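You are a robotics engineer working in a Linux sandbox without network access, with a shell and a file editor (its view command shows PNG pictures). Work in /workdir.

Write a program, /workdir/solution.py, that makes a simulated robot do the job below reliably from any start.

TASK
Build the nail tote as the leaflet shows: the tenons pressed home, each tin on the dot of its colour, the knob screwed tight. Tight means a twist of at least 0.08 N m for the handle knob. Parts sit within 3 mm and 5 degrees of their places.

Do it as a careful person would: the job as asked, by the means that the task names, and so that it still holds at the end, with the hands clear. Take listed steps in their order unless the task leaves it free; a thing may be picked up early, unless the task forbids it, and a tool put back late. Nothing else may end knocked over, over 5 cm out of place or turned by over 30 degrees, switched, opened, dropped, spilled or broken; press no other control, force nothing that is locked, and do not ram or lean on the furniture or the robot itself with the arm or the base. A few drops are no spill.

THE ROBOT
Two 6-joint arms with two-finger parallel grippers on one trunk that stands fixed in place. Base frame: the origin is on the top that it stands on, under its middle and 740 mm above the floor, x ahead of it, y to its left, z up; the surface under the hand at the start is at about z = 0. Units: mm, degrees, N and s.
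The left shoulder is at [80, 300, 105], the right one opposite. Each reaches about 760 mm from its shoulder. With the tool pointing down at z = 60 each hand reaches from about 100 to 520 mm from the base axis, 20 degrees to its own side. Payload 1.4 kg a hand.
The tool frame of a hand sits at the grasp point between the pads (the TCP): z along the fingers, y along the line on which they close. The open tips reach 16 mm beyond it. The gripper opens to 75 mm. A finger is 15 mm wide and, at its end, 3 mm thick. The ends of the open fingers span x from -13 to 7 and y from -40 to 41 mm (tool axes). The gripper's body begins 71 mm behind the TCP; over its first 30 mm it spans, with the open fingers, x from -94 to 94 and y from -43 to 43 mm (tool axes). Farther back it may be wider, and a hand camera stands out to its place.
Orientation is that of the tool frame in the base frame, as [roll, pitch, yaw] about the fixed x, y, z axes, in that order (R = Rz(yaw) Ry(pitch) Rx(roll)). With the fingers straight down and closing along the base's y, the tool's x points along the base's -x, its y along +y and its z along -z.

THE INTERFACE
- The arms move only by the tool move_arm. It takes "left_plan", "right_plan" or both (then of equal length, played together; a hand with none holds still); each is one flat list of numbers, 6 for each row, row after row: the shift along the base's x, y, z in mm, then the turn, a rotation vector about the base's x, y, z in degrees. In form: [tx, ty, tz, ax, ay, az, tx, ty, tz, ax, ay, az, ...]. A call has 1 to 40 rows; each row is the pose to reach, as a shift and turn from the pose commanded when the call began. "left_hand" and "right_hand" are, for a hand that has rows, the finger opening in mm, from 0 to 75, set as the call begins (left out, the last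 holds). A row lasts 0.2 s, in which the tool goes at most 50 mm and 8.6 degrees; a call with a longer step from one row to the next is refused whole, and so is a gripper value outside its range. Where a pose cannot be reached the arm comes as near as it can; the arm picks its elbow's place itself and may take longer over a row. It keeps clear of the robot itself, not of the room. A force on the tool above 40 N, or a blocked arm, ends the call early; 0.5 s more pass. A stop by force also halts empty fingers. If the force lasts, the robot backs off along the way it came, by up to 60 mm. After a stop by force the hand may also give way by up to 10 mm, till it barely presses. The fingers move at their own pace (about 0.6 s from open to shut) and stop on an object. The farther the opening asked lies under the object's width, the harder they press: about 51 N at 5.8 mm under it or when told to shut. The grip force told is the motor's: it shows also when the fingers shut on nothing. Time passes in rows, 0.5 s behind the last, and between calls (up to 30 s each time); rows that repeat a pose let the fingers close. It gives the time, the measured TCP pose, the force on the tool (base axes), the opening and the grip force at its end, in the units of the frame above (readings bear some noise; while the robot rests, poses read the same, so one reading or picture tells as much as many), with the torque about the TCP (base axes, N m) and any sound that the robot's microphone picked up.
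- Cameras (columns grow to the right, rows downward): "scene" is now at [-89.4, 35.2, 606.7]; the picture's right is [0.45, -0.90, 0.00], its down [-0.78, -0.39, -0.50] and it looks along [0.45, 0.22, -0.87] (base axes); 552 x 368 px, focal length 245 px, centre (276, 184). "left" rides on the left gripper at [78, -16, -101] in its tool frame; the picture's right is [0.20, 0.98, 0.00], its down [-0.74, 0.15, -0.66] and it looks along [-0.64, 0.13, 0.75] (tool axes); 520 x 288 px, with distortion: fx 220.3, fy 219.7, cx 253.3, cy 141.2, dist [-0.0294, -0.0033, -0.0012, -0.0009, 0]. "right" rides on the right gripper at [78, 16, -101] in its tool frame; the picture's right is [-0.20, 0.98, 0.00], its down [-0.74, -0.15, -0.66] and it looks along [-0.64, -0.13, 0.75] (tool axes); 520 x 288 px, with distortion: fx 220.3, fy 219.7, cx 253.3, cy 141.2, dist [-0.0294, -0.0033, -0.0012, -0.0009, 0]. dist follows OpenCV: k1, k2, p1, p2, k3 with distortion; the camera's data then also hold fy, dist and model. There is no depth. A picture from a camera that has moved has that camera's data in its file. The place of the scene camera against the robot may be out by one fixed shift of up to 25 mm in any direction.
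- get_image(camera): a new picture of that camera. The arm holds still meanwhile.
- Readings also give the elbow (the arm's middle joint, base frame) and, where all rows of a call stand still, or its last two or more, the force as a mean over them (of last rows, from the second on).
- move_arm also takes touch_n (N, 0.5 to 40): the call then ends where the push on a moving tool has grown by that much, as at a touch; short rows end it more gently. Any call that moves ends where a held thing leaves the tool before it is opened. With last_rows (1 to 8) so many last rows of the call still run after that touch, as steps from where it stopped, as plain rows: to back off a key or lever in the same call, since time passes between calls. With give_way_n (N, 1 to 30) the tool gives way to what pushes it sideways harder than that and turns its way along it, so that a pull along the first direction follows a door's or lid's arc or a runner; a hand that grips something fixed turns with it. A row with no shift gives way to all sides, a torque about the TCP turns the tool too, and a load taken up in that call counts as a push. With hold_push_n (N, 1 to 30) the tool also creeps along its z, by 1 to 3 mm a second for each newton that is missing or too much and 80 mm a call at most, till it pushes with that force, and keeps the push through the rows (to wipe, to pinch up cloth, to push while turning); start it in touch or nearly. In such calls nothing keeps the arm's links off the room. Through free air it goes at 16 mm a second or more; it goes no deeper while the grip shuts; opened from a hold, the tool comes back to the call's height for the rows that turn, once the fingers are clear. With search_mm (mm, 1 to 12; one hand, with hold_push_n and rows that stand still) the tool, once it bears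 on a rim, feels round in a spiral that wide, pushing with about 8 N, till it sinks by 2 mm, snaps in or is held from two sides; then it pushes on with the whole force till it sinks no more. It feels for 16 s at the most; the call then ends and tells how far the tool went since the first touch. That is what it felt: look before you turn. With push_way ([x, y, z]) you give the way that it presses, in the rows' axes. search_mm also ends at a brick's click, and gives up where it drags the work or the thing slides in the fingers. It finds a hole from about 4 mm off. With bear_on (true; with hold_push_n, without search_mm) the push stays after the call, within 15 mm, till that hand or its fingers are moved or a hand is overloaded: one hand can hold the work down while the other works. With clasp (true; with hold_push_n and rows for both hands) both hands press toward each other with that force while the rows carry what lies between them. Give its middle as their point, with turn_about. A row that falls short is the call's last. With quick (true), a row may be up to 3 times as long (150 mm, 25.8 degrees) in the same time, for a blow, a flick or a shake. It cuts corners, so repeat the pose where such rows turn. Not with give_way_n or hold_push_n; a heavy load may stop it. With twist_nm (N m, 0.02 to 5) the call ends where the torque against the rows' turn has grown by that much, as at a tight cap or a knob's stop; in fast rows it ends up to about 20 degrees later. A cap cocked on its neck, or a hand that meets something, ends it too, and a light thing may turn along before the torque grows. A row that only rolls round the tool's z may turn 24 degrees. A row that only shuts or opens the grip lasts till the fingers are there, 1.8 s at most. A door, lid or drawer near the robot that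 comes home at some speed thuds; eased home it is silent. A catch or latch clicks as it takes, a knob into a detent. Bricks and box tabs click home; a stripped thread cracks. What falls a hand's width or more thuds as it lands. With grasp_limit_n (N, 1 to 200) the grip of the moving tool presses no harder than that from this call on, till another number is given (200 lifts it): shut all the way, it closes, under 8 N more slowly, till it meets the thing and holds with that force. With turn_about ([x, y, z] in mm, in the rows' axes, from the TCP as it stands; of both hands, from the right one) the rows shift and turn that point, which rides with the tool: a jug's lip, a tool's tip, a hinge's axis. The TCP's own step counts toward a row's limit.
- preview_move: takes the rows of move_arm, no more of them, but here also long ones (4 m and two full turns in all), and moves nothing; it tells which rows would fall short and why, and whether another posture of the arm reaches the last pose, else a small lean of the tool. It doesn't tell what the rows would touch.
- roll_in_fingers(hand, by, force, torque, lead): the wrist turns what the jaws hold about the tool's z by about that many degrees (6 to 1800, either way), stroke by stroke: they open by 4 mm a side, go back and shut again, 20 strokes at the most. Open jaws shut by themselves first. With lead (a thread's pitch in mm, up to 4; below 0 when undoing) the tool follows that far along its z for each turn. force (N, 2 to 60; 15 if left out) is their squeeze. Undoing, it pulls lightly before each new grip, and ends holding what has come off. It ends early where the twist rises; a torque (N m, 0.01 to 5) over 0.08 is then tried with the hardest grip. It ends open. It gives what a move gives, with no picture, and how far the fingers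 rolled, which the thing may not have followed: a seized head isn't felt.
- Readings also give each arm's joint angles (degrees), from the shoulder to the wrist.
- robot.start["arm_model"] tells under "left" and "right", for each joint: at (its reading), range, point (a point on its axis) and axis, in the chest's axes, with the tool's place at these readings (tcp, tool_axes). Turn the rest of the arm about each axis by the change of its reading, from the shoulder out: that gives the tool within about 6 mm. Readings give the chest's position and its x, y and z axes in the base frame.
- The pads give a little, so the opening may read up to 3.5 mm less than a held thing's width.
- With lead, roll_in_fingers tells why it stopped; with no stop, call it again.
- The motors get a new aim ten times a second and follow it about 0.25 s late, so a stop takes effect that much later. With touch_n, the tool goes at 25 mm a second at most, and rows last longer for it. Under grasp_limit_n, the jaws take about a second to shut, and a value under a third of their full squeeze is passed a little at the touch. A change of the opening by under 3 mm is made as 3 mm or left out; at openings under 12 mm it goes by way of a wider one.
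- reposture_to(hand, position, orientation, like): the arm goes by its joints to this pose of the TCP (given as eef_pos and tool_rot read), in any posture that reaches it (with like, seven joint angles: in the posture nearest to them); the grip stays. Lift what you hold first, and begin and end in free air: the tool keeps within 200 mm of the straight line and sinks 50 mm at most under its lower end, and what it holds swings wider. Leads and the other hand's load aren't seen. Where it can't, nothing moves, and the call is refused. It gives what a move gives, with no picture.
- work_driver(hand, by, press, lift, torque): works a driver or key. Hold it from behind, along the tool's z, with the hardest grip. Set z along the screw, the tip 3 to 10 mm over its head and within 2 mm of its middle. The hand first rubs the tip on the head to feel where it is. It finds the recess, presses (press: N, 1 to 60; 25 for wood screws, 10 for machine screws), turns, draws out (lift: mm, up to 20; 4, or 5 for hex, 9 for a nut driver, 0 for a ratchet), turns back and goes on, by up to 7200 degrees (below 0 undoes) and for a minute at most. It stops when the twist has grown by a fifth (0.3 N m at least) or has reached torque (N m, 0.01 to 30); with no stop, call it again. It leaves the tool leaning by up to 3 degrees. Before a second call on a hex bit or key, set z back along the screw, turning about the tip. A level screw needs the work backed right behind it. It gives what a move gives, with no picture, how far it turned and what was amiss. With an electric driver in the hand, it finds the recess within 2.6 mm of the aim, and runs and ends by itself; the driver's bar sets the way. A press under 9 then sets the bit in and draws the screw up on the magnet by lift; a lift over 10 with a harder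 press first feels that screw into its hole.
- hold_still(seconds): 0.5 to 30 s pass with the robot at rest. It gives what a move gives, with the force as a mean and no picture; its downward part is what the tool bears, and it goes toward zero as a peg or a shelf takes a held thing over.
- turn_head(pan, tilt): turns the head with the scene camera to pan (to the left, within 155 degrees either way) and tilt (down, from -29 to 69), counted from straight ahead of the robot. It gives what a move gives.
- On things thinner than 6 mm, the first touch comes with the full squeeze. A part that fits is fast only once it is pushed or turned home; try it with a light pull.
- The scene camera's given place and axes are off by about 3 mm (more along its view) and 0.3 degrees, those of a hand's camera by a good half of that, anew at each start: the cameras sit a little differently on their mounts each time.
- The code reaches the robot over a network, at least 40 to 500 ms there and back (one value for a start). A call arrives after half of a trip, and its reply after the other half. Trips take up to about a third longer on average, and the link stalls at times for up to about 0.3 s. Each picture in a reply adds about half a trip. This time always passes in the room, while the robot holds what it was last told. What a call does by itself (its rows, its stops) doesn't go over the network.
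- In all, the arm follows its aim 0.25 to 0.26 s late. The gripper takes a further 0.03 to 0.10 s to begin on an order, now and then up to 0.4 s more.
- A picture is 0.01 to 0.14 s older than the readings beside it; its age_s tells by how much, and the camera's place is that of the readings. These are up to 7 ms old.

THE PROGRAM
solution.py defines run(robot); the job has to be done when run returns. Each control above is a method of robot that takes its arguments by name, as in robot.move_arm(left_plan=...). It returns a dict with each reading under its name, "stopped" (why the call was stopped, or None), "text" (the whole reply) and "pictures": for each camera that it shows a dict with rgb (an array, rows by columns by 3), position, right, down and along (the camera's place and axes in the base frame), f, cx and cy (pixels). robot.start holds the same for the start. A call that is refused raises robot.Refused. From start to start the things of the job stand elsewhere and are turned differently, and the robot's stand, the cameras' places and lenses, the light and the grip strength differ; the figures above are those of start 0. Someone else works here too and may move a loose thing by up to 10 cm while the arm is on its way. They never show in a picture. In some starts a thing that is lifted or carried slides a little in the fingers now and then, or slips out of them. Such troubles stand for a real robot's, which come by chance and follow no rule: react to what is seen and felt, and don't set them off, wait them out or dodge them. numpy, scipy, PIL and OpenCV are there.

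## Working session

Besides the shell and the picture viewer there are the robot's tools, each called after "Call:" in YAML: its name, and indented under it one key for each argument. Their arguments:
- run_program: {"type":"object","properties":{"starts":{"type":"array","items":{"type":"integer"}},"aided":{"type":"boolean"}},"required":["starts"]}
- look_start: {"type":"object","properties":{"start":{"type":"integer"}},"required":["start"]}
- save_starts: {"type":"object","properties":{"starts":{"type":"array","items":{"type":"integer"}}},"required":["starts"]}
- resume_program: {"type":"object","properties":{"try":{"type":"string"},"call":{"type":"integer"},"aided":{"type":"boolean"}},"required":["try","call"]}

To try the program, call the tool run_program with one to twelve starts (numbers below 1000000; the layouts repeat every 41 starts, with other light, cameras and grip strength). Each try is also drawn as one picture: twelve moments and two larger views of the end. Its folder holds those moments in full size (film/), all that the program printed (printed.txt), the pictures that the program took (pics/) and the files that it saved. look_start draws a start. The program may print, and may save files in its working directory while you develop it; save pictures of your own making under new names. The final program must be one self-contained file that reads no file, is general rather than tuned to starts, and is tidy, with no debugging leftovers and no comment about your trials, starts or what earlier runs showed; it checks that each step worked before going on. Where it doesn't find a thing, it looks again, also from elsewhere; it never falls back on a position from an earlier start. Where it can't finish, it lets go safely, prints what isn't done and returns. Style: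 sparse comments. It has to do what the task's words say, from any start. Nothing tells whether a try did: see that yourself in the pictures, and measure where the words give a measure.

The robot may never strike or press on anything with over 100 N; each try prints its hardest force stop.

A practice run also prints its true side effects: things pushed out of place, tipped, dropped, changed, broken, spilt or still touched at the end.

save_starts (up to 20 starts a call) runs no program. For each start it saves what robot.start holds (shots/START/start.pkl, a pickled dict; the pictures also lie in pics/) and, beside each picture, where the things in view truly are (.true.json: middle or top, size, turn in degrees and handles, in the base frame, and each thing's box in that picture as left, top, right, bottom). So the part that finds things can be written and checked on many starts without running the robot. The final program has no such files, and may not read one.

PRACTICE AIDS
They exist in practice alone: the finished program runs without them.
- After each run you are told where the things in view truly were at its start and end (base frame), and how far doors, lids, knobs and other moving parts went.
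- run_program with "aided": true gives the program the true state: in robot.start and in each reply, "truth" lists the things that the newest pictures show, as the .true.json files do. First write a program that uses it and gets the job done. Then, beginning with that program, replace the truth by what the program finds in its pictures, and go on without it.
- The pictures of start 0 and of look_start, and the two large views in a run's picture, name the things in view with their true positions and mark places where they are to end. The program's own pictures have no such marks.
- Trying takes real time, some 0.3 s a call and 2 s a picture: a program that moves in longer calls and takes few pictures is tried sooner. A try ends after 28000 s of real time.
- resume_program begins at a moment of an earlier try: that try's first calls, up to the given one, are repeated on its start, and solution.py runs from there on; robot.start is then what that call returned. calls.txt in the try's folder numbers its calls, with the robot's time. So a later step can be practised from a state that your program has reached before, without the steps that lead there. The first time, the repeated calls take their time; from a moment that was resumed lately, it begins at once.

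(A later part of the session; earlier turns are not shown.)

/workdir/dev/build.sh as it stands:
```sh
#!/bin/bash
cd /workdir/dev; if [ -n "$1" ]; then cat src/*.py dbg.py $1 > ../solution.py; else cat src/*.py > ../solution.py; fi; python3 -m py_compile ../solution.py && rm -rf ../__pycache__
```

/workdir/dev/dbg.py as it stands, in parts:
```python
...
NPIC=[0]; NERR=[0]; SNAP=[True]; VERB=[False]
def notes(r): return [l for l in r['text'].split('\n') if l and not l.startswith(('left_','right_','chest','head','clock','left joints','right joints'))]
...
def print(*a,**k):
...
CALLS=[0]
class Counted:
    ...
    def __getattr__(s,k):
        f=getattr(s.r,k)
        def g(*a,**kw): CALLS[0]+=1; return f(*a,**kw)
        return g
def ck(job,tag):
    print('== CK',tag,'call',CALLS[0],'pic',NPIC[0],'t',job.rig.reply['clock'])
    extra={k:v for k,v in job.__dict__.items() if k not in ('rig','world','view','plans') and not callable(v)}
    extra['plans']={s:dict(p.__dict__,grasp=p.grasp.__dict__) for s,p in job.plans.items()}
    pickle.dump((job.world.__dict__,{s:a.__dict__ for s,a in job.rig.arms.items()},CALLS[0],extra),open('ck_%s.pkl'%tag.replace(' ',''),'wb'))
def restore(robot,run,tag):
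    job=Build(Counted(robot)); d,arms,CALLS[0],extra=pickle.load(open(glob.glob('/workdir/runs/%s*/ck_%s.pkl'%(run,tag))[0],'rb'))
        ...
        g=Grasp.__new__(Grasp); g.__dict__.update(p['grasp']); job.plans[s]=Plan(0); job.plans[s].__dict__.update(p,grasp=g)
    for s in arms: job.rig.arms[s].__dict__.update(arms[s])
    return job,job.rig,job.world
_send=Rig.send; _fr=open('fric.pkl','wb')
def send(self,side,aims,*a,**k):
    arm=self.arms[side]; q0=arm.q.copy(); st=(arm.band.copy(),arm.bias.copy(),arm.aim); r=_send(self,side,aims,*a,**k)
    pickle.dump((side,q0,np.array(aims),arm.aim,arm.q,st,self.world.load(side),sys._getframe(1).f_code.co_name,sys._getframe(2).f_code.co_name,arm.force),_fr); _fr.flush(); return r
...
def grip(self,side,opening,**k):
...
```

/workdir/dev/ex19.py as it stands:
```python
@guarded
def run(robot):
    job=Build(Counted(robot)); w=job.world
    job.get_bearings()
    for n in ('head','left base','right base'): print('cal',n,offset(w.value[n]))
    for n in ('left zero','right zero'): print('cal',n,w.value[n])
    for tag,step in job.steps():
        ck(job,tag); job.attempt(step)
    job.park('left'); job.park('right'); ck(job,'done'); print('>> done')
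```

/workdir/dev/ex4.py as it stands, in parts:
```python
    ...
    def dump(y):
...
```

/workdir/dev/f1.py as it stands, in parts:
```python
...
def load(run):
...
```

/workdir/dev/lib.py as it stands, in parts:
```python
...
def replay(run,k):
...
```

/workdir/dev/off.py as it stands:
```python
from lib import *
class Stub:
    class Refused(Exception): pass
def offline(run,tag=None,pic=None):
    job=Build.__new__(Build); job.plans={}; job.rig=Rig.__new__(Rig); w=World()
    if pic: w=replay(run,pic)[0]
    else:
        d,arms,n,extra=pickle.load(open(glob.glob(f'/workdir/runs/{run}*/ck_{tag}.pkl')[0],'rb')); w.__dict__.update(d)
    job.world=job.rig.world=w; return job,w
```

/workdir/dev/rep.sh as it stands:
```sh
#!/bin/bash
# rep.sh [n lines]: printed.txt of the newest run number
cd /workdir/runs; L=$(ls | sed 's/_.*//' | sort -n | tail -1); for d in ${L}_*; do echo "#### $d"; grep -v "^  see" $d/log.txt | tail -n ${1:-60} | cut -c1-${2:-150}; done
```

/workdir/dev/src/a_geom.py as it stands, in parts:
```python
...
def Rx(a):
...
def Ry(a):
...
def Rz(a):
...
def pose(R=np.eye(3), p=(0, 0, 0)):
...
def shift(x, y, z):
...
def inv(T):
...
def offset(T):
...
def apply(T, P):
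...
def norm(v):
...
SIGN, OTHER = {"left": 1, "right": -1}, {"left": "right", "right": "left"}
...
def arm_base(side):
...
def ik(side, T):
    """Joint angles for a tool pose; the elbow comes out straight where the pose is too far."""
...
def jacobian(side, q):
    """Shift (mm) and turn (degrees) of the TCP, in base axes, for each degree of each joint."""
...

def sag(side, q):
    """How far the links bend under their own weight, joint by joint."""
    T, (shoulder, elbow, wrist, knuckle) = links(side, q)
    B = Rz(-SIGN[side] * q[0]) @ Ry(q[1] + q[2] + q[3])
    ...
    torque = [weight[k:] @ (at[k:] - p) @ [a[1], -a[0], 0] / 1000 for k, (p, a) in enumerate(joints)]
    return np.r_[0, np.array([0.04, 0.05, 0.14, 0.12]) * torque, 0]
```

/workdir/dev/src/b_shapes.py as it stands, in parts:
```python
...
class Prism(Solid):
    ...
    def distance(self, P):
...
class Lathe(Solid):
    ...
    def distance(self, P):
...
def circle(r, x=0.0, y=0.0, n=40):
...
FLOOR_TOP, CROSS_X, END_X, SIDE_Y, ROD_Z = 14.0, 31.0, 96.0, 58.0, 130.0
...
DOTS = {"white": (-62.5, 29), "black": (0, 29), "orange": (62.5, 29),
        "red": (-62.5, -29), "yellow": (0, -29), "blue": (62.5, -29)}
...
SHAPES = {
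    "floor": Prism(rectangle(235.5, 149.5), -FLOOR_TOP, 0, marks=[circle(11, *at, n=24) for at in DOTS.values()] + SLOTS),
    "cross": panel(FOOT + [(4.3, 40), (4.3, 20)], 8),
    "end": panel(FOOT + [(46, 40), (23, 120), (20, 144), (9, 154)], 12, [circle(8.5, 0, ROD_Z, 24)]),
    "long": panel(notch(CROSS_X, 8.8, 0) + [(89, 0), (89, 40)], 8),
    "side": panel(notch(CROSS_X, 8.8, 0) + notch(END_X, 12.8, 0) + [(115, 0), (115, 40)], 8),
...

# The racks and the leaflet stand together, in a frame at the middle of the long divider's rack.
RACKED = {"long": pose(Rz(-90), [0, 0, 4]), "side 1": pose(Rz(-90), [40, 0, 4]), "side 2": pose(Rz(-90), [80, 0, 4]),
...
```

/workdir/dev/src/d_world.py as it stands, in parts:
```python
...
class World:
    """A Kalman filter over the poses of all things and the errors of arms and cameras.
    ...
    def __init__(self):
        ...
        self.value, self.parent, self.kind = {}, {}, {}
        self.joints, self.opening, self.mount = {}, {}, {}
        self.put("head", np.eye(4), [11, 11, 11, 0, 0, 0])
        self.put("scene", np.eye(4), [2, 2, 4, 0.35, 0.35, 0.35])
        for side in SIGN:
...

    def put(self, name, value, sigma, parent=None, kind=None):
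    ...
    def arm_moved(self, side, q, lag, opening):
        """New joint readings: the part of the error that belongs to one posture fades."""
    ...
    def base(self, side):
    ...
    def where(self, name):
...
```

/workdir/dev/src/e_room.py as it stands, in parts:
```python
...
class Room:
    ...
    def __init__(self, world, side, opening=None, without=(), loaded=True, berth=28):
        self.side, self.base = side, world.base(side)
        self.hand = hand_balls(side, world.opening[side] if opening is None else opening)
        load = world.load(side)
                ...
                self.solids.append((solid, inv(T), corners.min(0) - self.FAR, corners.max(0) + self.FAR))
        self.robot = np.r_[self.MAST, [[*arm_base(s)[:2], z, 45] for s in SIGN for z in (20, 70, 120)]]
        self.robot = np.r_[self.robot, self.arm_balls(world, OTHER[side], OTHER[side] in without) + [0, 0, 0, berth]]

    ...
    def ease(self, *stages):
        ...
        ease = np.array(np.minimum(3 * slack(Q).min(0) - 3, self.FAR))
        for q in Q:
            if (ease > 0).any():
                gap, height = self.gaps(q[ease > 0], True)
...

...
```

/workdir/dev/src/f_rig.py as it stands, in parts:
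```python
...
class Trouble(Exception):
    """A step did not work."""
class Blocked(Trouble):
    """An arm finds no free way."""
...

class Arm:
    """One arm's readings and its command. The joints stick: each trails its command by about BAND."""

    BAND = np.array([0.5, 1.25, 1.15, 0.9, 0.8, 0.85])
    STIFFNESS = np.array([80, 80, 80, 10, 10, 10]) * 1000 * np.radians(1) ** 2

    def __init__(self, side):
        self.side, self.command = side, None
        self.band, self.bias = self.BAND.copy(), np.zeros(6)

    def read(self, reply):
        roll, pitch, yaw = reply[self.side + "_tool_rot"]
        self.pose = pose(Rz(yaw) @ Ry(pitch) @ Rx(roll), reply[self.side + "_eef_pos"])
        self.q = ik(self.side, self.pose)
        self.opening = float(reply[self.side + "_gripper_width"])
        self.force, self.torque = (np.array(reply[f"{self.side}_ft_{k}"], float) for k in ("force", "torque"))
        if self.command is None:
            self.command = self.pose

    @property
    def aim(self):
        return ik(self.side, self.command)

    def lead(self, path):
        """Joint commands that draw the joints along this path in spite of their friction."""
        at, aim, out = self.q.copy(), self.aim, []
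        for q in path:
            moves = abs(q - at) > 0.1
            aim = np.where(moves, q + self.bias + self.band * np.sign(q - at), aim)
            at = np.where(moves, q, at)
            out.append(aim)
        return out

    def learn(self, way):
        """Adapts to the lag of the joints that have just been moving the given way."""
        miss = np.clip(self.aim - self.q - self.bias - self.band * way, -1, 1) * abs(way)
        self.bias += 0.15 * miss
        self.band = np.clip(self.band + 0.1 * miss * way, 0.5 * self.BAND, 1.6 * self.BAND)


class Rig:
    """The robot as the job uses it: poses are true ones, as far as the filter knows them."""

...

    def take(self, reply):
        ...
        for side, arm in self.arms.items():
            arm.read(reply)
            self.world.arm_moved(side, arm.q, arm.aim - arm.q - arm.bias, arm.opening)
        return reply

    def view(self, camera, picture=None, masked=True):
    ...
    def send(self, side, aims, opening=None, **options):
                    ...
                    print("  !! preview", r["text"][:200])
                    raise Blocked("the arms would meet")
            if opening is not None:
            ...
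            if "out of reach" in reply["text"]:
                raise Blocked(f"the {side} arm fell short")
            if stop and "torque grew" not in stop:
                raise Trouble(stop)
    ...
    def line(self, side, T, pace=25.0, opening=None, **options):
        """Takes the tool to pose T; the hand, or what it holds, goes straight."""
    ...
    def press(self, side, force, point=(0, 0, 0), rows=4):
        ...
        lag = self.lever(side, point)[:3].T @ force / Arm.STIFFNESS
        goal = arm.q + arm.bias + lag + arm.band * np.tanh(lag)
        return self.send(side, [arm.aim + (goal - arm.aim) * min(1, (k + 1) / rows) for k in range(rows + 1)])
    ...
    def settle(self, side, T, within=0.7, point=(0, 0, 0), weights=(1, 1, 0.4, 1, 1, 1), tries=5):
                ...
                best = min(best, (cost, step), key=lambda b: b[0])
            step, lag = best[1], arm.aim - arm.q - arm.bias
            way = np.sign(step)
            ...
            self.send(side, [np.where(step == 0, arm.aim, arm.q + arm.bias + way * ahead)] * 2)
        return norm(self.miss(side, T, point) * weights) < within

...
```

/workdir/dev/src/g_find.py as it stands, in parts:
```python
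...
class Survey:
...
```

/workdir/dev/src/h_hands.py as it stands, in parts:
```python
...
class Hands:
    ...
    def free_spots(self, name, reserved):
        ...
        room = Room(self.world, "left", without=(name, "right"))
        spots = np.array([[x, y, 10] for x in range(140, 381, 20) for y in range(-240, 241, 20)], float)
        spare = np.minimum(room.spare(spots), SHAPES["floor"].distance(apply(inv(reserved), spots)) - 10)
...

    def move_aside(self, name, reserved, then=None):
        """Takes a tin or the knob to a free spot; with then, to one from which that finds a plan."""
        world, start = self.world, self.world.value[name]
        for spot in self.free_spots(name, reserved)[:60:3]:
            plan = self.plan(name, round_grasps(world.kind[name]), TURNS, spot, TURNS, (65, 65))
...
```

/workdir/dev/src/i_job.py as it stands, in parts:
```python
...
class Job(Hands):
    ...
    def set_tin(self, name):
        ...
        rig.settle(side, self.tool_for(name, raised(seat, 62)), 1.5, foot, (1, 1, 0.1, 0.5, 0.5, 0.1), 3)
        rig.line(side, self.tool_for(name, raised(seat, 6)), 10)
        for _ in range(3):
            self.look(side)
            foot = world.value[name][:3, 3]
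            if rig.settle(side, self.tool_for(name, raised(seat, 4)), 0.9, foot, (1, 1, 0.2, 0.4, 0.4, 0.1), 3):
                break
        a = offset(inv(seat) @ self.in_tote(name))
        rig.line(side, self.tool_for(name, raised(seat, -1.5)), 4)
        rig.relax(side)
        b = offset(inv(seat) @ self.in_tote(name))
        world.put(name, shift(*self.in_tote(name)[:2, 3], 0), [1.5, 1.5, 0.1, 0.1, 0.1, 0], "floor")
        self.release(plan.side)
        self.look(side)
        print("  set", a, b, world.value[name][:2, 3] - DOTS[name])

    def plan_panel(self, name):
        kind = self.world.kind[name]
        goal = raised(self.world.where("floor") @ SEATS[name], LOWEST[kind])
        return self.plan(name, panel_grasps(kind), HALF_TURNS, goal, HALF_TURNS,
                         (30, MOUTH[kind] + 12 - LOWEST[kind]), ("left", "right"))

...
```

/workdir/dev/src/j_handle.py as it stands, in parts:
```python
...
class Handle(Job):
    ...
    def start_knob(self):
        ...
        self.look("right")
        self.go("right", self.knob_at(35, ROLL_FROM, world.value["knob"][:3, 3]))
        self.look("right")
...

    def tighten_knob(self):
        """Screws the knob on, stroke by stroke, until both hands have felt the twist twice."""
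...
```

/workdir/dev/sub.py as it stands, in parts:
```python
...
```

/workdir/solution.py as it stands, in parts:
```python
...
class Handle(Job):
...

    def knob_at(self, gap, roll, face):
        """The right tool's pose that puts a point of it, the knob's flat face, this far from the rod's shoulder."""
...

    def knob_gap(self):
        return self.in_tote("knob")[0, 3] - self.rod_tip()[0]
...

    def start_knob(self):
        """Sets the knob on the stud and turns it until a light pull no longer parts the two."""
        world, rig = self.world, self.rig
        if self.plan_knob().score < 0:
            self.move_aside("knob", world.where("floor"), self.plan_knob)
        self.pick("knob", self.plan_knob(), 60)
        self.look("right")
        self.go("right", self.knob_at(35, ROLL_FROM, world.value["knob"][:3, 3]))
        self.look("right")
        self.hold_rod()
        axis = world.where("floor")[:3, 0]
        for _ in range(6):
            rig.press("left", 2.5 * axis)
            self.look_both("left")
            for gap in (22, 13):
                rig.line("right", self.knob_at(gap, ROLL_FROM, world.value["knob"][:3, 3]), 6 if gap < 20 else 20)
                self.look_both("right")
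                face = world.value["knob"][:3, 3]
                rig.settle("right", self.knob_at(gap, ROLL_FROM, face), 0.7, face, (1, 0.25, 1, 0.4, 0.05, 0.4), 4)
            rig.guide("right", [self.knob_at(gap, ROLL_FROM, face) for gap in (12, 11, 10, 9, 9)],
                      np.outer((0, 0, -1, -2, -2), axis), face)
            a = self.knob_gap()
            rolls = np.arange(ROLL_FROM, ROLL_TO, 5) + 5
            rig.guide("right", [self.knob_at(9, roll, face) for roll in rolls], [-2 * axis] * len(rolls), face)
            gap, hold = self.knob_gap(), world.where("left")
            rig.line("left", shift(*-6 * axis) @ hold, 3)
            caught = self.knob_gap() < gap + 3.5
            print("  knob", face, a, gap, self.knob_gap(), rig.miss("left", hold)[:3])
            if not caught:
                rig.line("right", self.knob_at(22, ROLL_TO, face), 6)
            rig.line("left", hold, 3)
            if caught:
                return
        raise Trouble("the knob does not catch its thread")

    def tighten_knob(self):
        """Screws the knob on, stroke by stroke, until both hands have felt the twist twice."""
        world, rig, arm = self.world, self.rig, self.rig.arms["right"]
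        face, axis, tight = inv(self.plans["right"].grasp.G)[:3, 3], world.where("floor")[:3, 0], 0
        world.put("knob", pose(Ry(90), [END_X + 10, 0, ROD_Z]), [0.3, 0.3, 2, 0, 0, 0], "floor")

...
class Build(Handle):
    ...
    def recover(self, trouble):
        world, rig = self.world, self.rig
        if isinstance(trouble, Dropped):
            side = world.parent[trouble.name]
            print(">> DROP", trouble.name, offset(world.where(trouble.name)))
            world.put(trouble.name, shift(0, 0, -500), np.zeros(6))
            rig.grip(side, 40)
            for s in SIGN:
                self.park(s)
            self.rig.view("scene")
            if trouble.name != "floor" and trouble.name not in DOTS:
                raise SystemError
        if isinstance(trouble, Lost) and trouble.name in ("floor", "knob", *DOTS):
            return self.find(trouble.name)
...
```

```bash
cd /workdir/dev
cat > /tmp/e.py <<'EOF'
from sub import *
sub('a_geom','''def sag(side, q):
    """How far the links bend under their own weight, joint by joint."""
''','''def burden(side, q):
    """The torque (N m) that the arm's own weight puts on each joint."""
''')
sub('a_geom','''    return np.r_[0, np.array([0.04, 0.05, 0.14, 0.12]) * torque, 0]
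''','''    return np.r_[0, torque, 0]


def sag(side, q):
    return burden(side, q) * [0, 0.04, 0.05, 0.14, 0.12, 0]
''')
cut('f_rig','''class Arm:''','''class Rig:''','''class Arm:
    """One arm's readings and its command. The joints stick: each trails its command by a band that grows with load."""

    STIFFNESS = np.array([80, 80, 80, 10, 10, 10]) * 1000 * np.radians(1) ** 2

    def __init__(self, side):
        self.side, self.command, self.friction = side, None, np.ones(6)

    def read(self, reply, weight):
        roll, pitch, yaw = reply[self.side + "_tool_rot"]
        self.pose = pose(Rz(yaw) @ Ry(pitch) @ Rx(roll), reply[self.side + "_eef_pos"])
        self.q = ik(self.side, self.pose)
        self.opening = float(reply[self.side + "_gripper_width"])
        self.force, self.torque = (np.array(reply[f"{self.side}_ft_{k}"], float) for k in ("force", "torque"))
        self.bias = weight * jacobian(self.side, self.q)[2] / self.STIFFNESS
        if self.command is None:
            self.command = self.pose

    @property
    def aim(self):
        return ik(self.side, self.command)

    @property
    def lag(self):
        return self.aim - self.q - self.bias

    def band(self, q):
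        return self.friction * ([0.45, 0.32, 0.42, 0.83, 0.85, 0.95] + abs(burden(self.side, q)) * [0, 0.13, 0.13, 0.4, 0.5, 0])

    def lead(self, path):
        """Joint commands that draw the joints along this path in spite of their friction."""
        at, aim, out = self.q.copy(), self.aim, []
        for q in path:
            moves = abs(q - at) > 0.1
            aim = np.where(moves, q + self.bias + self.band(q) * np.sign(q - at), aim)
            at = np.where(moves, q, at)
            out.append(aim)
        return out

    def learn(self, way):
        """Adapts to the lag of the joints that have just been moving the given way."""
        miss = np.clip(self.lag * way / self.band(self.q) - 1, -0.6, 0.6) * abs(way)
        self.friction = np.clip(self.friction + 0.07 * miss, 0.6, 1.6)


''')
sub('f_rig','''            arm.read(reply)
            self.world.arm_moved(side, arm.q, arm.aim - arm.q - arm.bias, arm.opening)
''','''            arm.read(reply, WEIGHT.get(self.world.kind.get(self.world.load(side)), 0.2))
            self.world.arm_moved(side, arm.q, arm.lag, arm.opening)
''')
sub('b_shapes','''# The racks and the leaflet''','''WEIGHT = {"floor": 3.0, "end": 1.5, "tin": 1.5, "cross": 0.5, "long": 0.5, "side": 0.6}

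# The racks and the leaflet''')
sub('f_rig','''arm.band * np.tanh(lag)''','''arm.band(arm.q) * np.tanh(lag)''')
cut('f_rig','''            step, lag = best[1]''','''        return norm(self.miss''','''            step, band = best[1], arm.band(arm.q)
            way = np.sign(step)
            lag = arm.lag * way
            ahead = np.where(lag > 0.3 * band, np.maximum(lag, 0.7 * lag + 0.3 * band), band) + 0.85 * abs(step)
            ahead += World.PLAY * (1 - np.tanh(3 * lag))
            self.send(side, [np.where(step == 0, arm.aim, arm.q + arm.bias + way * ahead)] * 2)
''')
sub('f_rig','''                raise Blocked(f"the {side} arm fell short")
''','''                self.world.shunned[side].append(ik(side, chunk[-1]))
                raise Blocked(f"the {side} arm fell short")
''')
sub('f_rig','''                    raise Blocked("the arms would meet")''','''                    raise Blocked("the arms would meet")''')
sub('d_world','''        self.joints, self.opening, self.mount = {}, {}, {}
''','''        self.joints, self.opening, self.mount = {}, {}, {}
        self.shunned = {side: [] for side in SIGN}
''')
sub('e_room','''        self.side, self.base = side, world.base(side)
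''','''        self.side, self.base, self.shunned = side, world.base(side), world.shunned[side]
''')
sub('e_room','''[[*arm_base(s)[:2], z, 45] for s in SIGN for z in (20, 70, 120)]''','''[[*arm_base(s)[:2], z, 58] for s in SIGN for z in (20, 70, 120)]''')
sub('e_room','''        for q in Q:
            if (ease > 0).any():''','''        for q in self.shunned:
            ease = np.minimum(ease, abs(Q - q).max(-1).min(0) - 4)
        for q in Q:
            if (ease > 0).any():''')
cut('h_hands','''        spots = np.array([[x, y, 10]''','''    def move_aside''','''        spots = np.array([[x, y, 10] for x in range(60, 501, 20) for y in range(-320, 321, 20)], float)
        spare = np.minimum(room.spare(spots), SHAPES["floor"].distance(apply(inv(reserved), spots)) - 10)
        cost = norm(spots[:, :2] - [240, -150]) - 4 * np.minimum(spare, 80)
        return [shift(*spots[k, :2], 0) for k in np.argsort(cost) if spare[k] > 42]

''')
sub('h_hands','''self.free_spots(name, reserved)[:60:3]''','''self.free_spots(name, reserved)[:120:3]''')
cut('i_job','''        rig.line(side, self.tool_for(name, raised(seat, 6)), 10)''','''    def plan_panel''','''        rig.line(side, self.tool_for(name, raised(seat, 6)), 10)
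        self.look(side)
        rig.line(side, self.tool_for(name, raised(seat, 1.5)), 4)
        for _ in range(4):
            self.look(side)
            foot = world.value[name][:3, 3]
            if rig.settle(side, self.tool_for(name, raised(seat, 1.5)), 1.0, foot, (1, 1, 0.35, 0.3, 0.3, 0.02), 3):
                break
        b = offset(inv(seat) @ self.in_tote(name))
        world.put(name, shift(*self.in_tote(name)[:2, 3], 0), [1.2, 1.2, 0.1, 0.1, 0.1, 0], "floor")
        self.release(side)
        self.look(side)
        print("  set", b, world.value[name][:2, 3] - DOTS[name])
        if self.off_dot(name) > 2.2:
            raise Trouble(f"the {name} tin is off its dot")

    def off_dot(self, name):
        return norm(self.in_tote(name)[:2, 3] - DOTS[name])

''')
cut('j_handle','''        self.go("right", self.knob_at(35''','''    def tighten_knob''','''        self.go("right", self.knob_at(40, ROLL_TO, world.value["knob"][:3, 3]))
        for gap, roll in ((40, ROLL_TO), (40, 45), (40, ROLL_FROM)):
            rig.line("right", self.knob_at(gap, roll, world.value["knob"][:3, 3]), 35)
            self.look("right"); check(self, "own %d" % roll)
        rig.line("right", self.knob_at(20, ROLL_FROM, world.value["knob"][:3, 3]), 10)
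        self.watch("left", apply(world.where("floor"), [[x, 0, ROD_Z] for x in (112, 124)]), -75, 40, 150)
        self.look("left"); check(self, "left")
        self.look("right"); check(self, "right")
        self.hold_rod()
        axis = world.where("floor")[:3, 0]
        for attempt in range(6):
            rig.press("left", 2.5 * axis)
            self.look("left")
            for gap in (20, 13):
                rig.line("right", self.knob_at(gap, ROLL_FROM, world.value["knob"][:3, 3]), 6 if gap < 20 else 20)
                self.look("right"); check(self, "gap")
                face = world.value["knob"][:3, 3]
                rig.settle("right", self.knob_at(gap, ROLL_FROM, face), 0.7, face, (1, 0.25, 1, 0.4, 0.05, 0.4), 4)
            rig.guide("right", [self.knob_at(gap, ROLL_FROM, face) for gap in (12, 11, 10, 9, 9)],
                      np.outer((0, 0, -1, -2, -2), axis), face)
            a = self.knob_gap()
            for t in np.linspace(0, 1, 31)[1:].reshape(3, 10):
                circles = circle(1, n=10) * np.sin(np.pi * t)[:, None] * min(2 + 1.5 * attempt, 6)
                poses = [self.knob_at(9, ROLL_FROM + (ROLL_TO - ROLL_FROM) * u, face) @ shift(*xy, 0) for u, xy in zip(t, circles)]
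                rig.guide("right", poses, [-2 * axis] * 10, face)
            gap, hold = self.knob_gap(), world.where("left")
            rig.line("left", shift(*-10 * axis) @ hold, 3)
            caught = self.knob_gap() < 12.5
            print("  knob", face, a, gap, self.knob_gap(), rig.miss("left", hold)[:3])
            if not caught:
                rig.line("right", self.knob_at(30, ROLL_TO, face), 6)
            rig.line("left", hold, 3)
            if caught:
                return
        raise Trouble("the knob does not catch its thread")

''')
s=open('dbg.py').read()
s=s.replace("st=(arm.band.copy(),arm.bias.copy(),arm.aim)","st=(arm.friction.copy(),arm.bias.copy(),arm.aim)")
s=s.replace("""    for s in arms: job.rig.arms[s].__dict__.update(arms[s])
""","""    for s in arms: job.rig.arms[s].__dict__.update({k:v for k,v in arms[s].items() if k!='band'})
""")
s=s.replace("""        def g(*a,**kw): CALLS[0]+=1; return f(*a,**kw)
""","""        def g(*a,**kw):
            CALLS[0]+=1; r=f(*a,**kw)
            if k=='get_image' and r.get('truth'):
                TRUTH[0]=r['truth']
                for t in r['truth']:
                    if t['name'] not in ('tote side','tote end','cross divider'): LAST[t['name']]=t
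            return r
""")
s+='''
TRUTH=[[]]; LAST={}
def check(job,tag):
    if 'handle knob' in LAST and 'tote end' in [t['name'] for t in TRUTH[0]]:
        w=job.world; k=np.array(LAST['handle knob']['centre']); e=min((np.array(t['centre']) for t in TRUTH[0] if t['name']=='tote end'),key=lambda c:norm(c-k))
        R=w.where('floor')[:3,:3]; est=apply(w.where('knob'),[0,0,11])-apply(w.where('end 1'),[0,0,71])
        print('  check',tag,NPIC[0],(est-(k-e))@R)
def verdict(job):
    job.rig.view('scene'); T=TRUTH[0]; F=[t for t in T if t['name']=='tote floor']
    if not F: return
    c=np.array(F[0]['centre']); R=job.world.where('floor')[:3,:3]; out=[]
    for t in T:
        p=(np.array(t['centre'])-c)@R-[0,0,7]; n=t['name']
        if n.endswith('tin'): e=p-[*DOTS[n.split()[0]],29]
        elif n=='handle rod': e=p-[0,0,130]
        elif n=='handle knob': e=p-[114,0,130]
        elif n=='long divider': e=p-[0,0,20]
        elif n=='tote side': e=abs(p)-[0,58,20]
        elif n=='tote end': e=abs(p)-[96,0,71]
        elif n=='cross divider': e=abs(p)-[31,0,14]
        else: continue
        out.append('%s %.1f'%(n.split()[0 if n[0] not in 'ht' else 1][:3],norm(e)))
    print('>> verdict',' '.join(out))
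'''
s=s.replace("[:130])","[:200])")
open('dbg.py','w').write(s)
open('/workdir/dev/ex20.py','w').write('''@guarded
def run(robot):
    job,rig,w=restore(robot,'039_start0','knob')
    job.start_knob(); ck(job,'tight')
''')
EOF
export PYTHONPATH=/workdir/dev; python3 /tmp/e.py; ./build.sh ex20.py
```

```text
(no output)
```

Call:
resume_program:
  try: "039_start0"
  call: 638
  aided: true

```text
start 0: the program ran to its end; ended at 1110 s after 147 calls; force stops 0; side effects: nt rod is still touched; nt knob is still touched; picture: runs/040_start0/film.png
truly, at the start (base frame, mm): tote floor middle [210.0, 120.0, 7.0], turned -90.0 degrees; long divider middle [335.0, 90.0, 24.0], turned -90.0 degrees; tote side middle [375.0, 90.0, 24.0], turned -90.0 degrees; tote side middle [415.0, 90.0, 24.0], turned -90.0 degrees; red nail tin middle [83.0, 18.0, 29.0], turned 103.0 degrees; yellow nail tin middle [91.0, 168.0, 29.0], turned -138.0 degrees; blue nail tin middle [350.0, -83.0, 29.0], turned 155.0 degrees; white nail tin middle [211.0, -56.0, 29.0], turned 26.0 degrees; black nail tin middle [86.0, -154.0, 29.0], turned -18.0 degrees; orange nail tin middle [215.0, -147.0, 29.0], turned 33.0 degrees; handle rod middle [359.0, 340.0, 22.0], turned 0.0 degrees; cross divider middle [210.0, 297.0, 30.0], turned -90.0 degrees; cross divider middle [210.0, 339.0, 30.0], turned -90.0 degrees; tote end middle [210.0, 381.0, 87.0], turned -90.0 degrees; tote end middle [210.0, 423.0, 87.0], turned -90.0 degrees; handle knob middle [209.0, -220.0, 11.0], turned -140.0 degrees
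truly, at the end (base frame, mm): tote floor middle [225.0, 77.0, 7.0], turned -91.0 degrees; long divider middle [225.0, 77.0, 34.0], turned -91.0 degrees; tote side middle [283.0, 75.0, 34.0], turned -91.0 degrees; tote side middle [168.0, 78.0, 34.0], turned -91.0 degrees; red nail tin middle [199.0, 139.0, 43.0], turned -63.0 degrees; yellow nail tin middle [196.0, 79.0, 43.0], turned -78.0 degrees; blue nail tin middle [195.0, 14.0, 43.0], turned -56.0 degrees; white nail tin middle [254.0, 138.0, 43.0], turned 85.0 degrees; black nail tin middle [256.0, 76.0, 43.0], turned -19.0 degrees; orange nail tin middle [252.0, 16.0, 43.0], turned -88.0 degrees; handle rod middle [227.0, 94.0, 142.0], turned 14.0 degrees; cross divider middle [226.0, 108.0, 28.0], turned -91.0 degrees; cross divider middle [225.0, 46.0, 28.0], turned -91.0 degrees; tote end middle [223.0, -19.0, 85.0], turned -91.0 degrees; tote end middle [228.0, 173.0, 85.0], turned -91.0 degrees; handle knob middle [221.0, -50.0, 143.0], turned 179.0 degrees
CRASH Trouble('the knob does not catch its thread') [('run', 1935), ('run', 2002), ('start_knob', 1781)]
```

```bash
cd /workdir/dev; ./rep.sh 40
```

```text
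#### 040_start0
  shows knob 18 0.79
  pick knob right [  0.3   0.4 -22. ] [-0.6 -0.2  1.1] [-0.6 -0.2  1.1]
  grip right 0 26.4 51.2
  check own 105 4 [ 0.4  0.9 -0.3]
  check own 45 5 [ 0.3  0.2 -0.5]
  check own -15 6 [-0.2  0.2  0.7]
  check left 7 [0.1 0.1 0.7]
  check right 8 [-0.5 -0.3 -0.2]
  pick rod left [  0.1  -2.5 -21.6] [0.9 0.3 0.2] [0.9 0.3 0.2]
  grip left 0 14.9 50.9
  check gap 12 [-0.2  0.4 -0.5]
  check gap 13 [-1.   0.1  0.8]
  knob [-0.7  0.1 16.6] 7.583081569017821 6.857995415393972 18.254304777585872 [ -2.2 -10.5   0.3]
  check gap 15 [-1.  -0.3  1. ]
  check gap 16 [-1.1 -0.5  0.6]
  knob [-0.7  0.1 16.6] 8.165690372509204 8.994116552393365 19.31061819110964 [ -0.9 -11.1   0.6]
  check gap 18 [-1.1  0.1  0.6]
  check gap 19 [-1.4 -0.   1.3]
  knob [-0.7  0.1 16.7] 8.428554391251481 9.527506108295313 19.28811177943949 [ -0.5 -11.    0.9]
  check gap 21 [-0.6  0.3  0.1]
  check gap 22 [-1.1  0.3  0.4]
  knob [-0.7  0.1 16.7] 8.870637665858482 9.291923567866064 18.82306484951512 [ -0.3 -11.1   0.8]
  check gap 24 [-0.3 -0.6  0.2]
  check gap 25 [ 0.  -0.1  1.1]
  knob [-0.7  0.1 16.7] 10.630262990227251 11.278543615331998 18.042558945841904 [-1.2 -7.   0.2]
  check gap 27 [-0.3  0.2  1.2]
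  check gap 28 [-1.3  0.6  1.6]
  knob [-0.7  0.1 16.7] 10.16777048880607 10.914655987901057 17.043023281791818 [ 0.  -6.3 -0.5]
Traceback (most recent call last):
  File "solution.py", line 1935, in run
    try: f(robot)
         ~^^^^^^^
  File "solution.py", line 2002, in run
    job.start_knob(); ck(job,'tight')
    ~~~~~~~~~~~~~~^^
  File "solution.py", line 1781, in start_knob
    raise Trouble("the knob does not catch its thread")
<run_path>.Trouble: the knob does not catch its thread
```

```bash
cd /workdir/runs; ls -l --time-style=full-iso 040_start0/s0*.pkl | awk '{print substr($7,1,8)}' | tr '\n' ' '; echo; ls -l --time-style=full-iso 037_start9/s0*.pkl | awk '{print substr($7,4,5)}' | tr '\n' ' '; echo;  ls -l --time-style=full-iso 039_start3/s*0.pkl | awk '{print substr($7,4,5)}' | tr '\n' ' '; cd ../dev; python3 - <<'EOF'
from off import *
for k in (8,12,13,15,16,18,19,21,22,24,25,27,28):
    w=replay('040',k)[0]; F=inv(w.where('floor')); print(k,'rod',offset(F@w.where('rod')),'knob',(F@w.where('knob'))[:3,3],(F@w.where('knob'))[:3,2])
EOF
```

```text
20:05:46 20:05:49 20:05:59 20:06:12 20:06:20 20:06:26 20:06:37 20:06:39 20:06:45 20:06:50 20:07:12 20:07:18 20:07:36 20:08:33 20:09:00 20:09:10 20:09:56 20:10:20 20:10:25 20:11:16 20:11:45 20:12:03 20:13:06 20:13:22 20:13:35 20:14:28 20:14:46 20:14:57 
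48:25 48:26 48:43 48:43 49:00 49:01 49:16 49:16 49:32 49:32 49:48 49:48 50:05 50:06 50:23 50:24 50:39 50:40 50:58 50:58 51:14 51:14 51:29 51:30 51:48 51:48 52:04 52:04 52:19 52:19 52:34 52:35 52:50 52:50 53:06 53:07 53:27 53:28 
07:44 07:54 08:37 09:31 10:26 11:22 12:06 13:05 13:44 14:28 15:19 16:01 16:54 17:39 18:30 19:10 20:08 8 rod [ -1.03   0.11 129.83   0.     0.04   0.01] knob [124.01   0.91 129.29] [ 1. -0.  0.]
12 rod [  0.86  -0.14 130.53  12.06  -0.05   0.23] knob [124.22   0.67 128.91] [1. 0. 0.]
13 rod [  0.97  -0.16 130.52  12.06  -0.06   0.23] knob [116.68  -0.17 129.67] [1. 0. 0.]
15 rod [ -1.25   1.09 131.37  12.05  -0.14   0.53] knob [120.92  -1.62 128.54] [1.   0.   0.01]
16 rod [ -0.88   0.9  131.31  11.94  -0.14   0.36] knob [113.93  -1.4  128.38] [ 1. -0.  0.]
18 rod [ -3.17   1.06 130.96  11.88  -0.07   0.44] knob [119.79  -0.37 127.62] [1.   0.   0.01]
19 rod [ -2.95   1.18 131.1   11.87  -0.18   0.44] knob [113.69   0.38 127.91] [1.   0.   0.01]
21 rod [ -6.22   1.5  131.23  11.62  -0.19   0.49] knob [116.28  -1.08 127.61] [1.   0.   0.01]
22 rod [ -5.64   1.33 131.33  11.61  -0.41   0.52] knob [109.87  -1.69 127.85] [ 1.   -0.    0.01]
24 rod [-11.82   2.18 127.88  11.64   1.62   0.67] knob [111.59  -0.12 128.52] [1.   0.   0.01]
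25 rod [-11.82   2.18 127.98  11.64   1.62   0.67] knob [105.07  -0.92 128.88] [1. 0. 0.]
27 rod [-12.32   2.4  127.99  11.17   1.49   0.88] knob [111.51   0.04 128.09] [ 1.   -0.    0.01]
28 rod [-12.32   2.4  127.99  11.17   1.49   0.88] knob [103.48  -1.27 128.31] [1.   0.   0.01]
```

```bash
cd /workdir/dev; cat > ex20.py <<'EOF'
@guarded
def run(robot):
    job,rig,w=restore(robot,'039_start0','knob'); self=job; world=w
    self.pick("knob", self.plan_knob(), 60)
    self.look("right")
    self.go("right", self.knob_at(40, ROLL_TO, world.value["knob"][:3, 3]))
    for gap, roll in ((40, ROLL_TO), (40, 45), (40, ROLL_FROM)):
        rig.line("right", self.knob_at(gap, roll, world.value["knob"][:3, 3]), 35)
        self.look("right")
    rig.line("right", self.knob_at(20, ROLL_FROM, world.value["knob"][:3, 3]), 10)
    self.watch("left", apply(world.where("floor"), [[x, 0, ROD_Z] for x in (112, 124)]), -75, 40, 150)
    self.look("left"); self.look("right")
    self.hold_rod(); axis = world.where("floor")[:3, 0]; R=world.where("floor")[:3,:3]
    rig.press("left", 2.5 * axis); self.look("left"); hold=w.where('left')
    def st(tag):
        T={t['name']:t for t in rig.reply.get('truth',[])}
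        if 'handle knob' not in T or 'handle rod' not in T: rig.view('scene'); T={t['name']:t for t in TRUTH[0]}
        try: tr=(np.array(T['handle knob']['centre'])-T['handle rod']['centre'])@R-[114,0,0]; tl=(T['handle knob']['tilt'],T['handle knob']['yaw'])
        except KeyError: tr=tl=None
        print(tag,'est',self.in_tote('knob')[:3,3]-[self.rod_tip()[0],0,130],'rod %.1f'%self.rod_tip()[0],'true',tr,tl,rig.arms['right'].force@R,'tw %.2f'%((rig.arms['right'].torque-rig.arms['left'].torque)@axis/2),notes(rig.reply)[:1] if 'heard' in rig.reply['text'] else '')
    for gap in (20, 13):
        rig.line("right", self.knob_at(gap, ROLL_FROM, world.value["knob"][:3, 3]), 6 if gap < 20 else 20)
        self.look("right"); face = world.value["knob"][:3, 3]
        rig.settle("right", self.knob_at(gap, ROLL_FROM, face), 0.7, face, (1, 0.25, 1, 0.4, 0.05, 0.4), 4)
    ck(job,'stud'); rig.view('scene'); st('hover')
    for push,g in ((2,9),(4,8),(4,6)):
        rig.guide("right", [self.knob_at(gap, ROLL_FROM, face) for gap in np.linspace(self.knob_gap(),g,5)], np.outer((0, 0, -.5, -1, -1), push*axis), face); st('touch')
        for a in (-15,25,65):
            rig.guide("right", [self.knob_at(g, a+k, face) for k in range(5,41,5)], [-push*axis] * 8, face); st('turn')
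        rig.line("left", shift(*-10 * axis) @ hold, 3); st('pull')
        if self.knob_gap()<12.5: ck(job,'caught'); return
        rig.line("right", self.knob_at(22, ROLL_FROM, face), 30)
        rig.line("left", shift(*2 * axis) @ hold, 3); rig.press("left", 3 * axis)
        rig.line("right", self.knob_at(13, ROLL_FROM, face), 6); self.look('right')
        rig.settle("right", self.knob_at(13, ROLL_FROM, face), 0.7, face, (1, 0.25, 1, 0.4, 0.05, 0.4), 4); rig.view('scene'); st('hover')
EOF
./build.sh ex20.py
```

```text
(no output)
```

Call:
resume_program:
  try: "039_start0"
  call: 638
  aided: true

```text
start 0: the program ran to its end; ended at 965 s after 67 calls; force stops 0; side effects: nt rod is still touched; nt knob is still touched; picture: runs/041_start0/film.png
truly, at the start (base frame, mm): tote floor middle [210.0, 120.0, 7.0], turned -90.0 degrees; long divider middle [335.0, 90.0, 24.0], turned -90.0 degrees; tote side middle [375.0, 90.0, 24.0], turned -90.0 degrees; tote side middle [415.0, 90.0, 24.0], turned -90.0 degrees; red nail tin middle [83.0, 18.0, 29.0], turned 103.0 degrees; yellow nail tin middle [91.0, 168.0, 29.0], turned -138.0 degrees; blue nail tin middle [350.0, -83.0, 29.0], turned 155.0 degrees; white nail tin middle [211.0, -56.0, 29.0], turned 26.0 degrees; black nail tin middle [86.0, -154.0, 29.0], turned -18.0 degrees; orange nail tin middle [215.0, -147.0, 29.0], turned 33.0 degrees; handle rod middle [359.0, 340.0, 22.0], turned 0.0 degrees; cross divider middle [210.0, 297.0, 30.0], turned -90.0 degrees; cross divider middle [210.0, 339.0, 30.0], turned -90.0 degrees; tote end middle [210.0, 381.0, 87.0], turned -90.0 degrees; tote end middle [210.0, 423.0, 87.0], turned -90.0 degrees; handle knob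 middle [209.0, -220.0, 11.0], turned -140.0 degrees
truly, at the end (base frame, mm): tote floor middle [225.0, 75.0, 7.0], turned -91.0 degrees; long divider middle [225.0, 75.0, 34.0], turned -91.0 degrees; tote side middle [283.0, 74.0, 34.0], turned -91.0 degrees; tote side middle [167.0, 76.0, 34.0], turned -91.0 degrees; red nail tin middle [198.0, 138.0, 43.0], turned -63.0 degrees; yellow nail tin middle [196.0, 77.0, 43.0], turned -78.0 degrees; blue nail tin middle [195.0, 12.0, 43.0], turned -56.0 degrees; white nail tin middle [254.0, 137.0, 43.0], turned 85.0 degrees; black nail tin middle [256.0, 75.0, 43.0], turned -19.0 degrees; orange nail tin middle [251.0, 14.0, 43.0], turned -88.0 degrees; handle rod middle [226.0, 76.0, 144.0], turned -2.0 degrees; cross divider middle [226.0, 106.0, 28.0], turned -91.0 degrees; cross divider middle [225.0, 44.0, 28.0], turned -91.0 degrees; tote end middle [223.0, -21.0, 85.0], turned -91.0 degrees; tote end middle [227.0, 171.0, 85.0], turned -91.0 degrees; handle knob middle [223.0, -43.0, 144.0], turned 179.0 degrees
```

```bash
cd /workdir/dev; ./rep.sh 40
```

```text
#### 041_start0
  shows knob 18 0.79
  pick knob right [ -0.2  -0.2 -22.3] [-0.1  0.5  1.5] [-0.8  0.   0.8]
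  grip right 0 26.4 51.4
  pick rod left [  0.4  -1.7 -21. ] [ 0.5 -0.3  0.5] [ 0.5 -0.3  0.5]
  grip left 0 14.9 51.1
== CK stud call 684 pic 13 t 929.3
hover est [12.8  0.2  0.2] rod 103.5 true [13.  -0.9 -1.9] (90, -2.0) [ 2.8 -2.2  0.6] tw -0.02 
touch est [ 8.4 -1.8 -0.4] rod 103.5 true [10.1 -2.9 -1.9] (90, -2.0) [ 6.2 -3.2  0.1] tw -0.01 
turn est [ 9.9  1.9 -0.2] rod 103.5 true [ 9.1 -1.9 -1.9] (90, -179.0) [-1.  -2.4 -0. ] tw 0.03 
turn est [8.2 2.1 0.4] rod 103.5 true [8.  0.  0.1] (90, 179.0) [-0.4 -2.   0.2] tw -0.00 
turn est [ 6.9  0.5 -1. ] rod 103.6 true [ 9.  -0.9 -0.9] (90, 179.0) [0.7 0.4 2.5] tw -0.04 
pull est [17.1  0.5 -0.1] rod 94.6 true [15.  -0.8  0.1] (90, 179.0) [1.6 1.1 2.5] tw -0.06 
hover est [13.3  0.1  0.7] rod 102.0 true [15.  -0.8 -0.9] (90, -2.0) [-0.9 -1.8 -1.1] tw -0.02 
touch est [ 5.9 -2.   2. ] rod 102.0 true [ 8.  -1.   0.1] (90, -1.0) [ 3.2 -2.3 -0.3] tw 0.00 
turn est [7.4 0.6 1.8] rod 102.0 true [ 7.  -1.   1.1] (90, 180.0) [-0.2 -2.9  1.5] tw -0.00 
turn est [5.9 1.4 0.9] rod 102.4 true [ 6.  -1.   0.1] (90, 179.0) [-0.9 -1.5  0.6] tw -0.02 
turn est [ 4.  -0.2  0.2] rod 102.5 true [ 6.  -1.   0.1] (90, 179.0) [-1.3  0.6  1.7] tw 0.04 
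pull est [8.5 0.4 0.3] rod 98.2 true [ 5.  -1.   0.1] (90, 179.0) [-2.4  0.1  2.4] tw 0.01 
== CK caught call 705 pic 14 t 965.0
```

```bash
cd /workdir/dev
cat > /tmp/e.py <<'EOF'
from sub import *
cut('j_handle','''    def start_knob(self):''','''    def tighten_knob''','''    def start_knob(self):
        """Sets the knob on the stud and turns it until a light pull no longer parts the two."""
        world, rig = self.world, self.rig
        if self.plan_knob().score < 0:
            self.move_aside("knob", world.where("floor"), self.plan_knob)
        self.pick("knob", self.plan_knob(), 60)
        self.look("right")
        self.go("right", self.knob_at(40, ROLL_TO))
        for roll in (ROLL_TO, 45, ROLL_FROM):
            rig.line("right", self.knob_at(40, roll), 35)
            self.look("right")
        rig.line("right", self.knob_at(20, ROLL_FROM), 10)
        if not world.load("left"):
            self.watch("left", apply(world.where("floor"), [[x, 0, ROD_Z] for x in (112, 124)]), -75, 40, 150)
            self.look_both("left")
        self.hold_rod()
        axis = world.where("floor")[:3, 0]
        rig.press("left", 3 * axis)
        self.look("left")
        hold = world.where("left")
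        for attempt in range(6):
            self.turn_knob_on(min(1.5 * attempt, 5), -(4 + attempt % 2) * axis)
            a = self.knob_gap()
            rig.line("left", shift(*-10 * axis) @ hold, 3)
            caught = self.knob_gap() < 12.5
            print("  knob", round(a, 1), round(self.knob_gap(), 1), rig.miss("left", hold)[:3])
            if not caught:
                rig.line("right", self.knob_at(30, ROLL_FROM), 30)
            rig.line("left", hold, 3)
            if caught:
                return
            rig.press("left", 3 * axis)
        raise Trouble("the knob does not catch its thread")

    def turn_knob_on(self, radius, push):
        """One stroke with the knob pushed onto the stud, circling by radius to find it."""
        rig = self.rig
        for gap in (20, 13):
            rig.line("right", self.knob_at(gap, ROLL_FROM), 6)
            self.look("right")
            face = self.knob_face()
            rig.settle("right", self.knob_at(gap, ROLL_FROM), 0.7, face, (1, 0.25, 1, 0.4, 0.05, 0.4), 4)
        rig.guide("right", [self.knob_at(gap, ROLL_FROM) for gap in (12, 11, 10, 9, 8)], np.outer((0, 0, 0.5, 1, 1), push), face)
        for t in np.linspace(0, 1, 31)[1:].reshape(3, 10):
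            circling = circle(radius, n=10) * np.sin(np.pi * np.minimum(1.5 * t, 1))[:, None]
            rolls = ROLL_FROM + (ROLL_TO - ROLL_FROM) * t
            rig.guide("right", [self.knob_at(8, roll) @ shift(*xy, 0) for roll, xy in zip(rolls, circling)], [push] * 10, face)

''')
cut('j_handle','''    def knob_at(self''','''    def knob_gap''','''    def knob_face(self):
        """The middle of the knob's flat face, in the right tool's frame."""
        held = self.world.load("right") == "knob"
        return (self.world.value["knob"] if held else inv(self.plans["right"].grasp.G))[:3, 3]

    def knob_at(self, gap, roll):
        """The right tool's pose with the knob's flat face this far from the rod's shoulder."""
        middle = pose(Ry(-90) @ Rz(roll + 180), [self.rod_tip()[0] + gap, 0, ROD_Z - 0.3])
        return self.world.where("floor") @ middle @ shift(*-self.knob_face())

''')
cut('j_handle','''    def tighten_knob''',None,'''    def stroke(self, roll, opening, **options):
        rig, arm = self.rig, self.rig.arms["right"]
        start = heading((inv(self.knob_at(0, 0)) @ self.world.where("right"))[:, 0])
        path = [rig.reading_for("right", self.knob_at(0, start + (roll - start) * t)) for t in rig.easing(15)]
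        return rig.send("right", [arm.aim] * 3 + arm.lead(path), opening, **options)

    def tighten_knob(self):
        """Screws the knob on, stroke by stroke, until both hands have felt the twist twice."""
        world, rig, arm = self.world, self.rig, self.rig.arms["right"]
        axis, tight = world.where("floor")[:3, 0], 0
        world.put("knob", pose(Ry(90), [END_X + 10, 0, ROD_Z]), [0.3, 0.3, 2, 0, 0, 0], "floor")
        for k in range(40):
            self.stroke(ROLL_FROM, 44)
            if k % 3 == 0:
                world.unsettle("floor", 0.7)
                self.look_both("right")
            rig.settle("right", self.knob_at(0, ROLL_FROM), 1.5, self.knob_face(), (1, 0.5, 1, 0.4, 0.05, 0.4), 2)
            stopped = self.stroke(ROLL_TO, 0, twist_nm=0.2)["stopped"]
            if arm.opening < 20:
                raise Dropped("knob")
            twist = (arm.torque - rig.arms["left"].torque) @ axis / 2
            print("  stroke", k, round(twist, 2), bool(stopped), arm.opening)
            tight = tight + 1 if stopped or twist > 0.13 else 0
            if tight == 2:
                break
        rig.relax("right")
        rig.grip("right", 44)
        rig.line("right", world.where("right") @ shift(0, 0, -40), 14)
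        world.put("rod", shift(0, 0, ROD_Z - 0.4), [1, 0.3, 0.2, 0, 0.1, 0.1], "floor")
        self.release("left")
        if tight < 2:
            raise Trouble("the knob does not get tight")
''')
cut('k_run','''        if isinstance(trouble, Dropped):''','''        if isinstance(trouble, Lost) and''','''        if isinstance(trouble, Dropped):
            side = world.parent[trouble.name]
            at = world.where(trouble.name)
            print(">> DROP", trouble.name, side, "t", rig.reply["clock"], offset(at))
            world.put(trouble.name, shift(0, 0, -500), np.zeros(6))
            gather(self, trouble.name, at)
            if trouble.name not in ("floor", "knob", *DOTS):
                raise SystemError
''')
s=open('dbg.py').read()
s+='''
def gather(job,name,at):
    rig,w=job.rig,job.world
    for s in SIGN:
        if not w.load(s): job.park(s)
    def shot(cam):
        job.look(cam); pickle.dump((name,at,TRUTH[0]),open('d%03d.pkl'%NPIC[0],'wb'))
    shot('scene')
    key={'cross':'cross divider','end':'tote end','side':'tote side','long':'long divider','rod':'handle rod','knob':'handle knob','floor':'tote floor'}.get(name.split()[0],name+' nail tin')
    c=[t for t in TRUTH[0] if t['name']==key]; p=at[:3,3]*[1,1,0]+[0,0,20]
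    if c:
        t=max(c,key=lambda t:t['tilt']*10-norm(t['centre']-p)) if name!='rod' else c[0]; p=np.array(t['centre']); print('>> lies',t['centre'],t['yaw'],t['tilt'])
    for s in SIGN:
        if not w.load(s):
            for yaw,tilt in ((-30*SIGN[s],10),(-60*SIGN[s],35)):
                job.watch(s,[p],yaw,tilt,230); shot(s)
            job.park(s)
'''
open('dbg.py','w').write(s)
open('/workdir/dev/ex19.py','w').write('''@guarded
def run(robot):
    job=Build(Counted(robot)); w=job.world
    job.get_bearings()
    print('cal',*[offset(w.value[n]) for n in ('left base','right base')],*[w.value[n] for n in ('left zero','right zero')])
    for tag,step in job.steps():
        ck(job,tag); job.attempt(step)
    job.park('left'); job.park('right'); ck(job,'done'); verdict(job)
''')
EOF
export PYTHONPATH=/workdir/dev; python3 /tmp/e.py; ./build.sh ex19.py; python3 - <<'EOF'
import ast,builtins
src=open('/workdir/solution.py').read(); t=ast.parse(src)
names={n.id for n in ast.walk(t) if isinstance(n,ast.Name) and isinstance(n.ctx,ast.Load)}
defs={n.id for n in ast.walk(t) if isinstance(n,ast.Name) and not isinstance(n.ctx,ast.Load)}|{n.name for n in ast.walk(t) if isinstance(n,(ast.FunctionDef,ast.ClassDef,ast.ExceptHandler))}|{a.arg for a in ast.walk(t) if isinstance(a,ast.arg)}|{(a.asname or a.name) for n in ast.walk(t) if isinstance(n,(ast.Import,ast.ImportFrom)) for a in n.names}
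print(names-defs-set(dir(builtins)))
EOF
grep -n "arm.band\|\.BAND" src/*.py | cut -c1-140
```

```text
set()
src/f_rig.py:202:        goal = arm.q + arm.bias + lag + arm.band(arm.q) * np.tanh(lag)
src/f_rig.py:235:            step, band = best[1], arm.band(arm.q)
```

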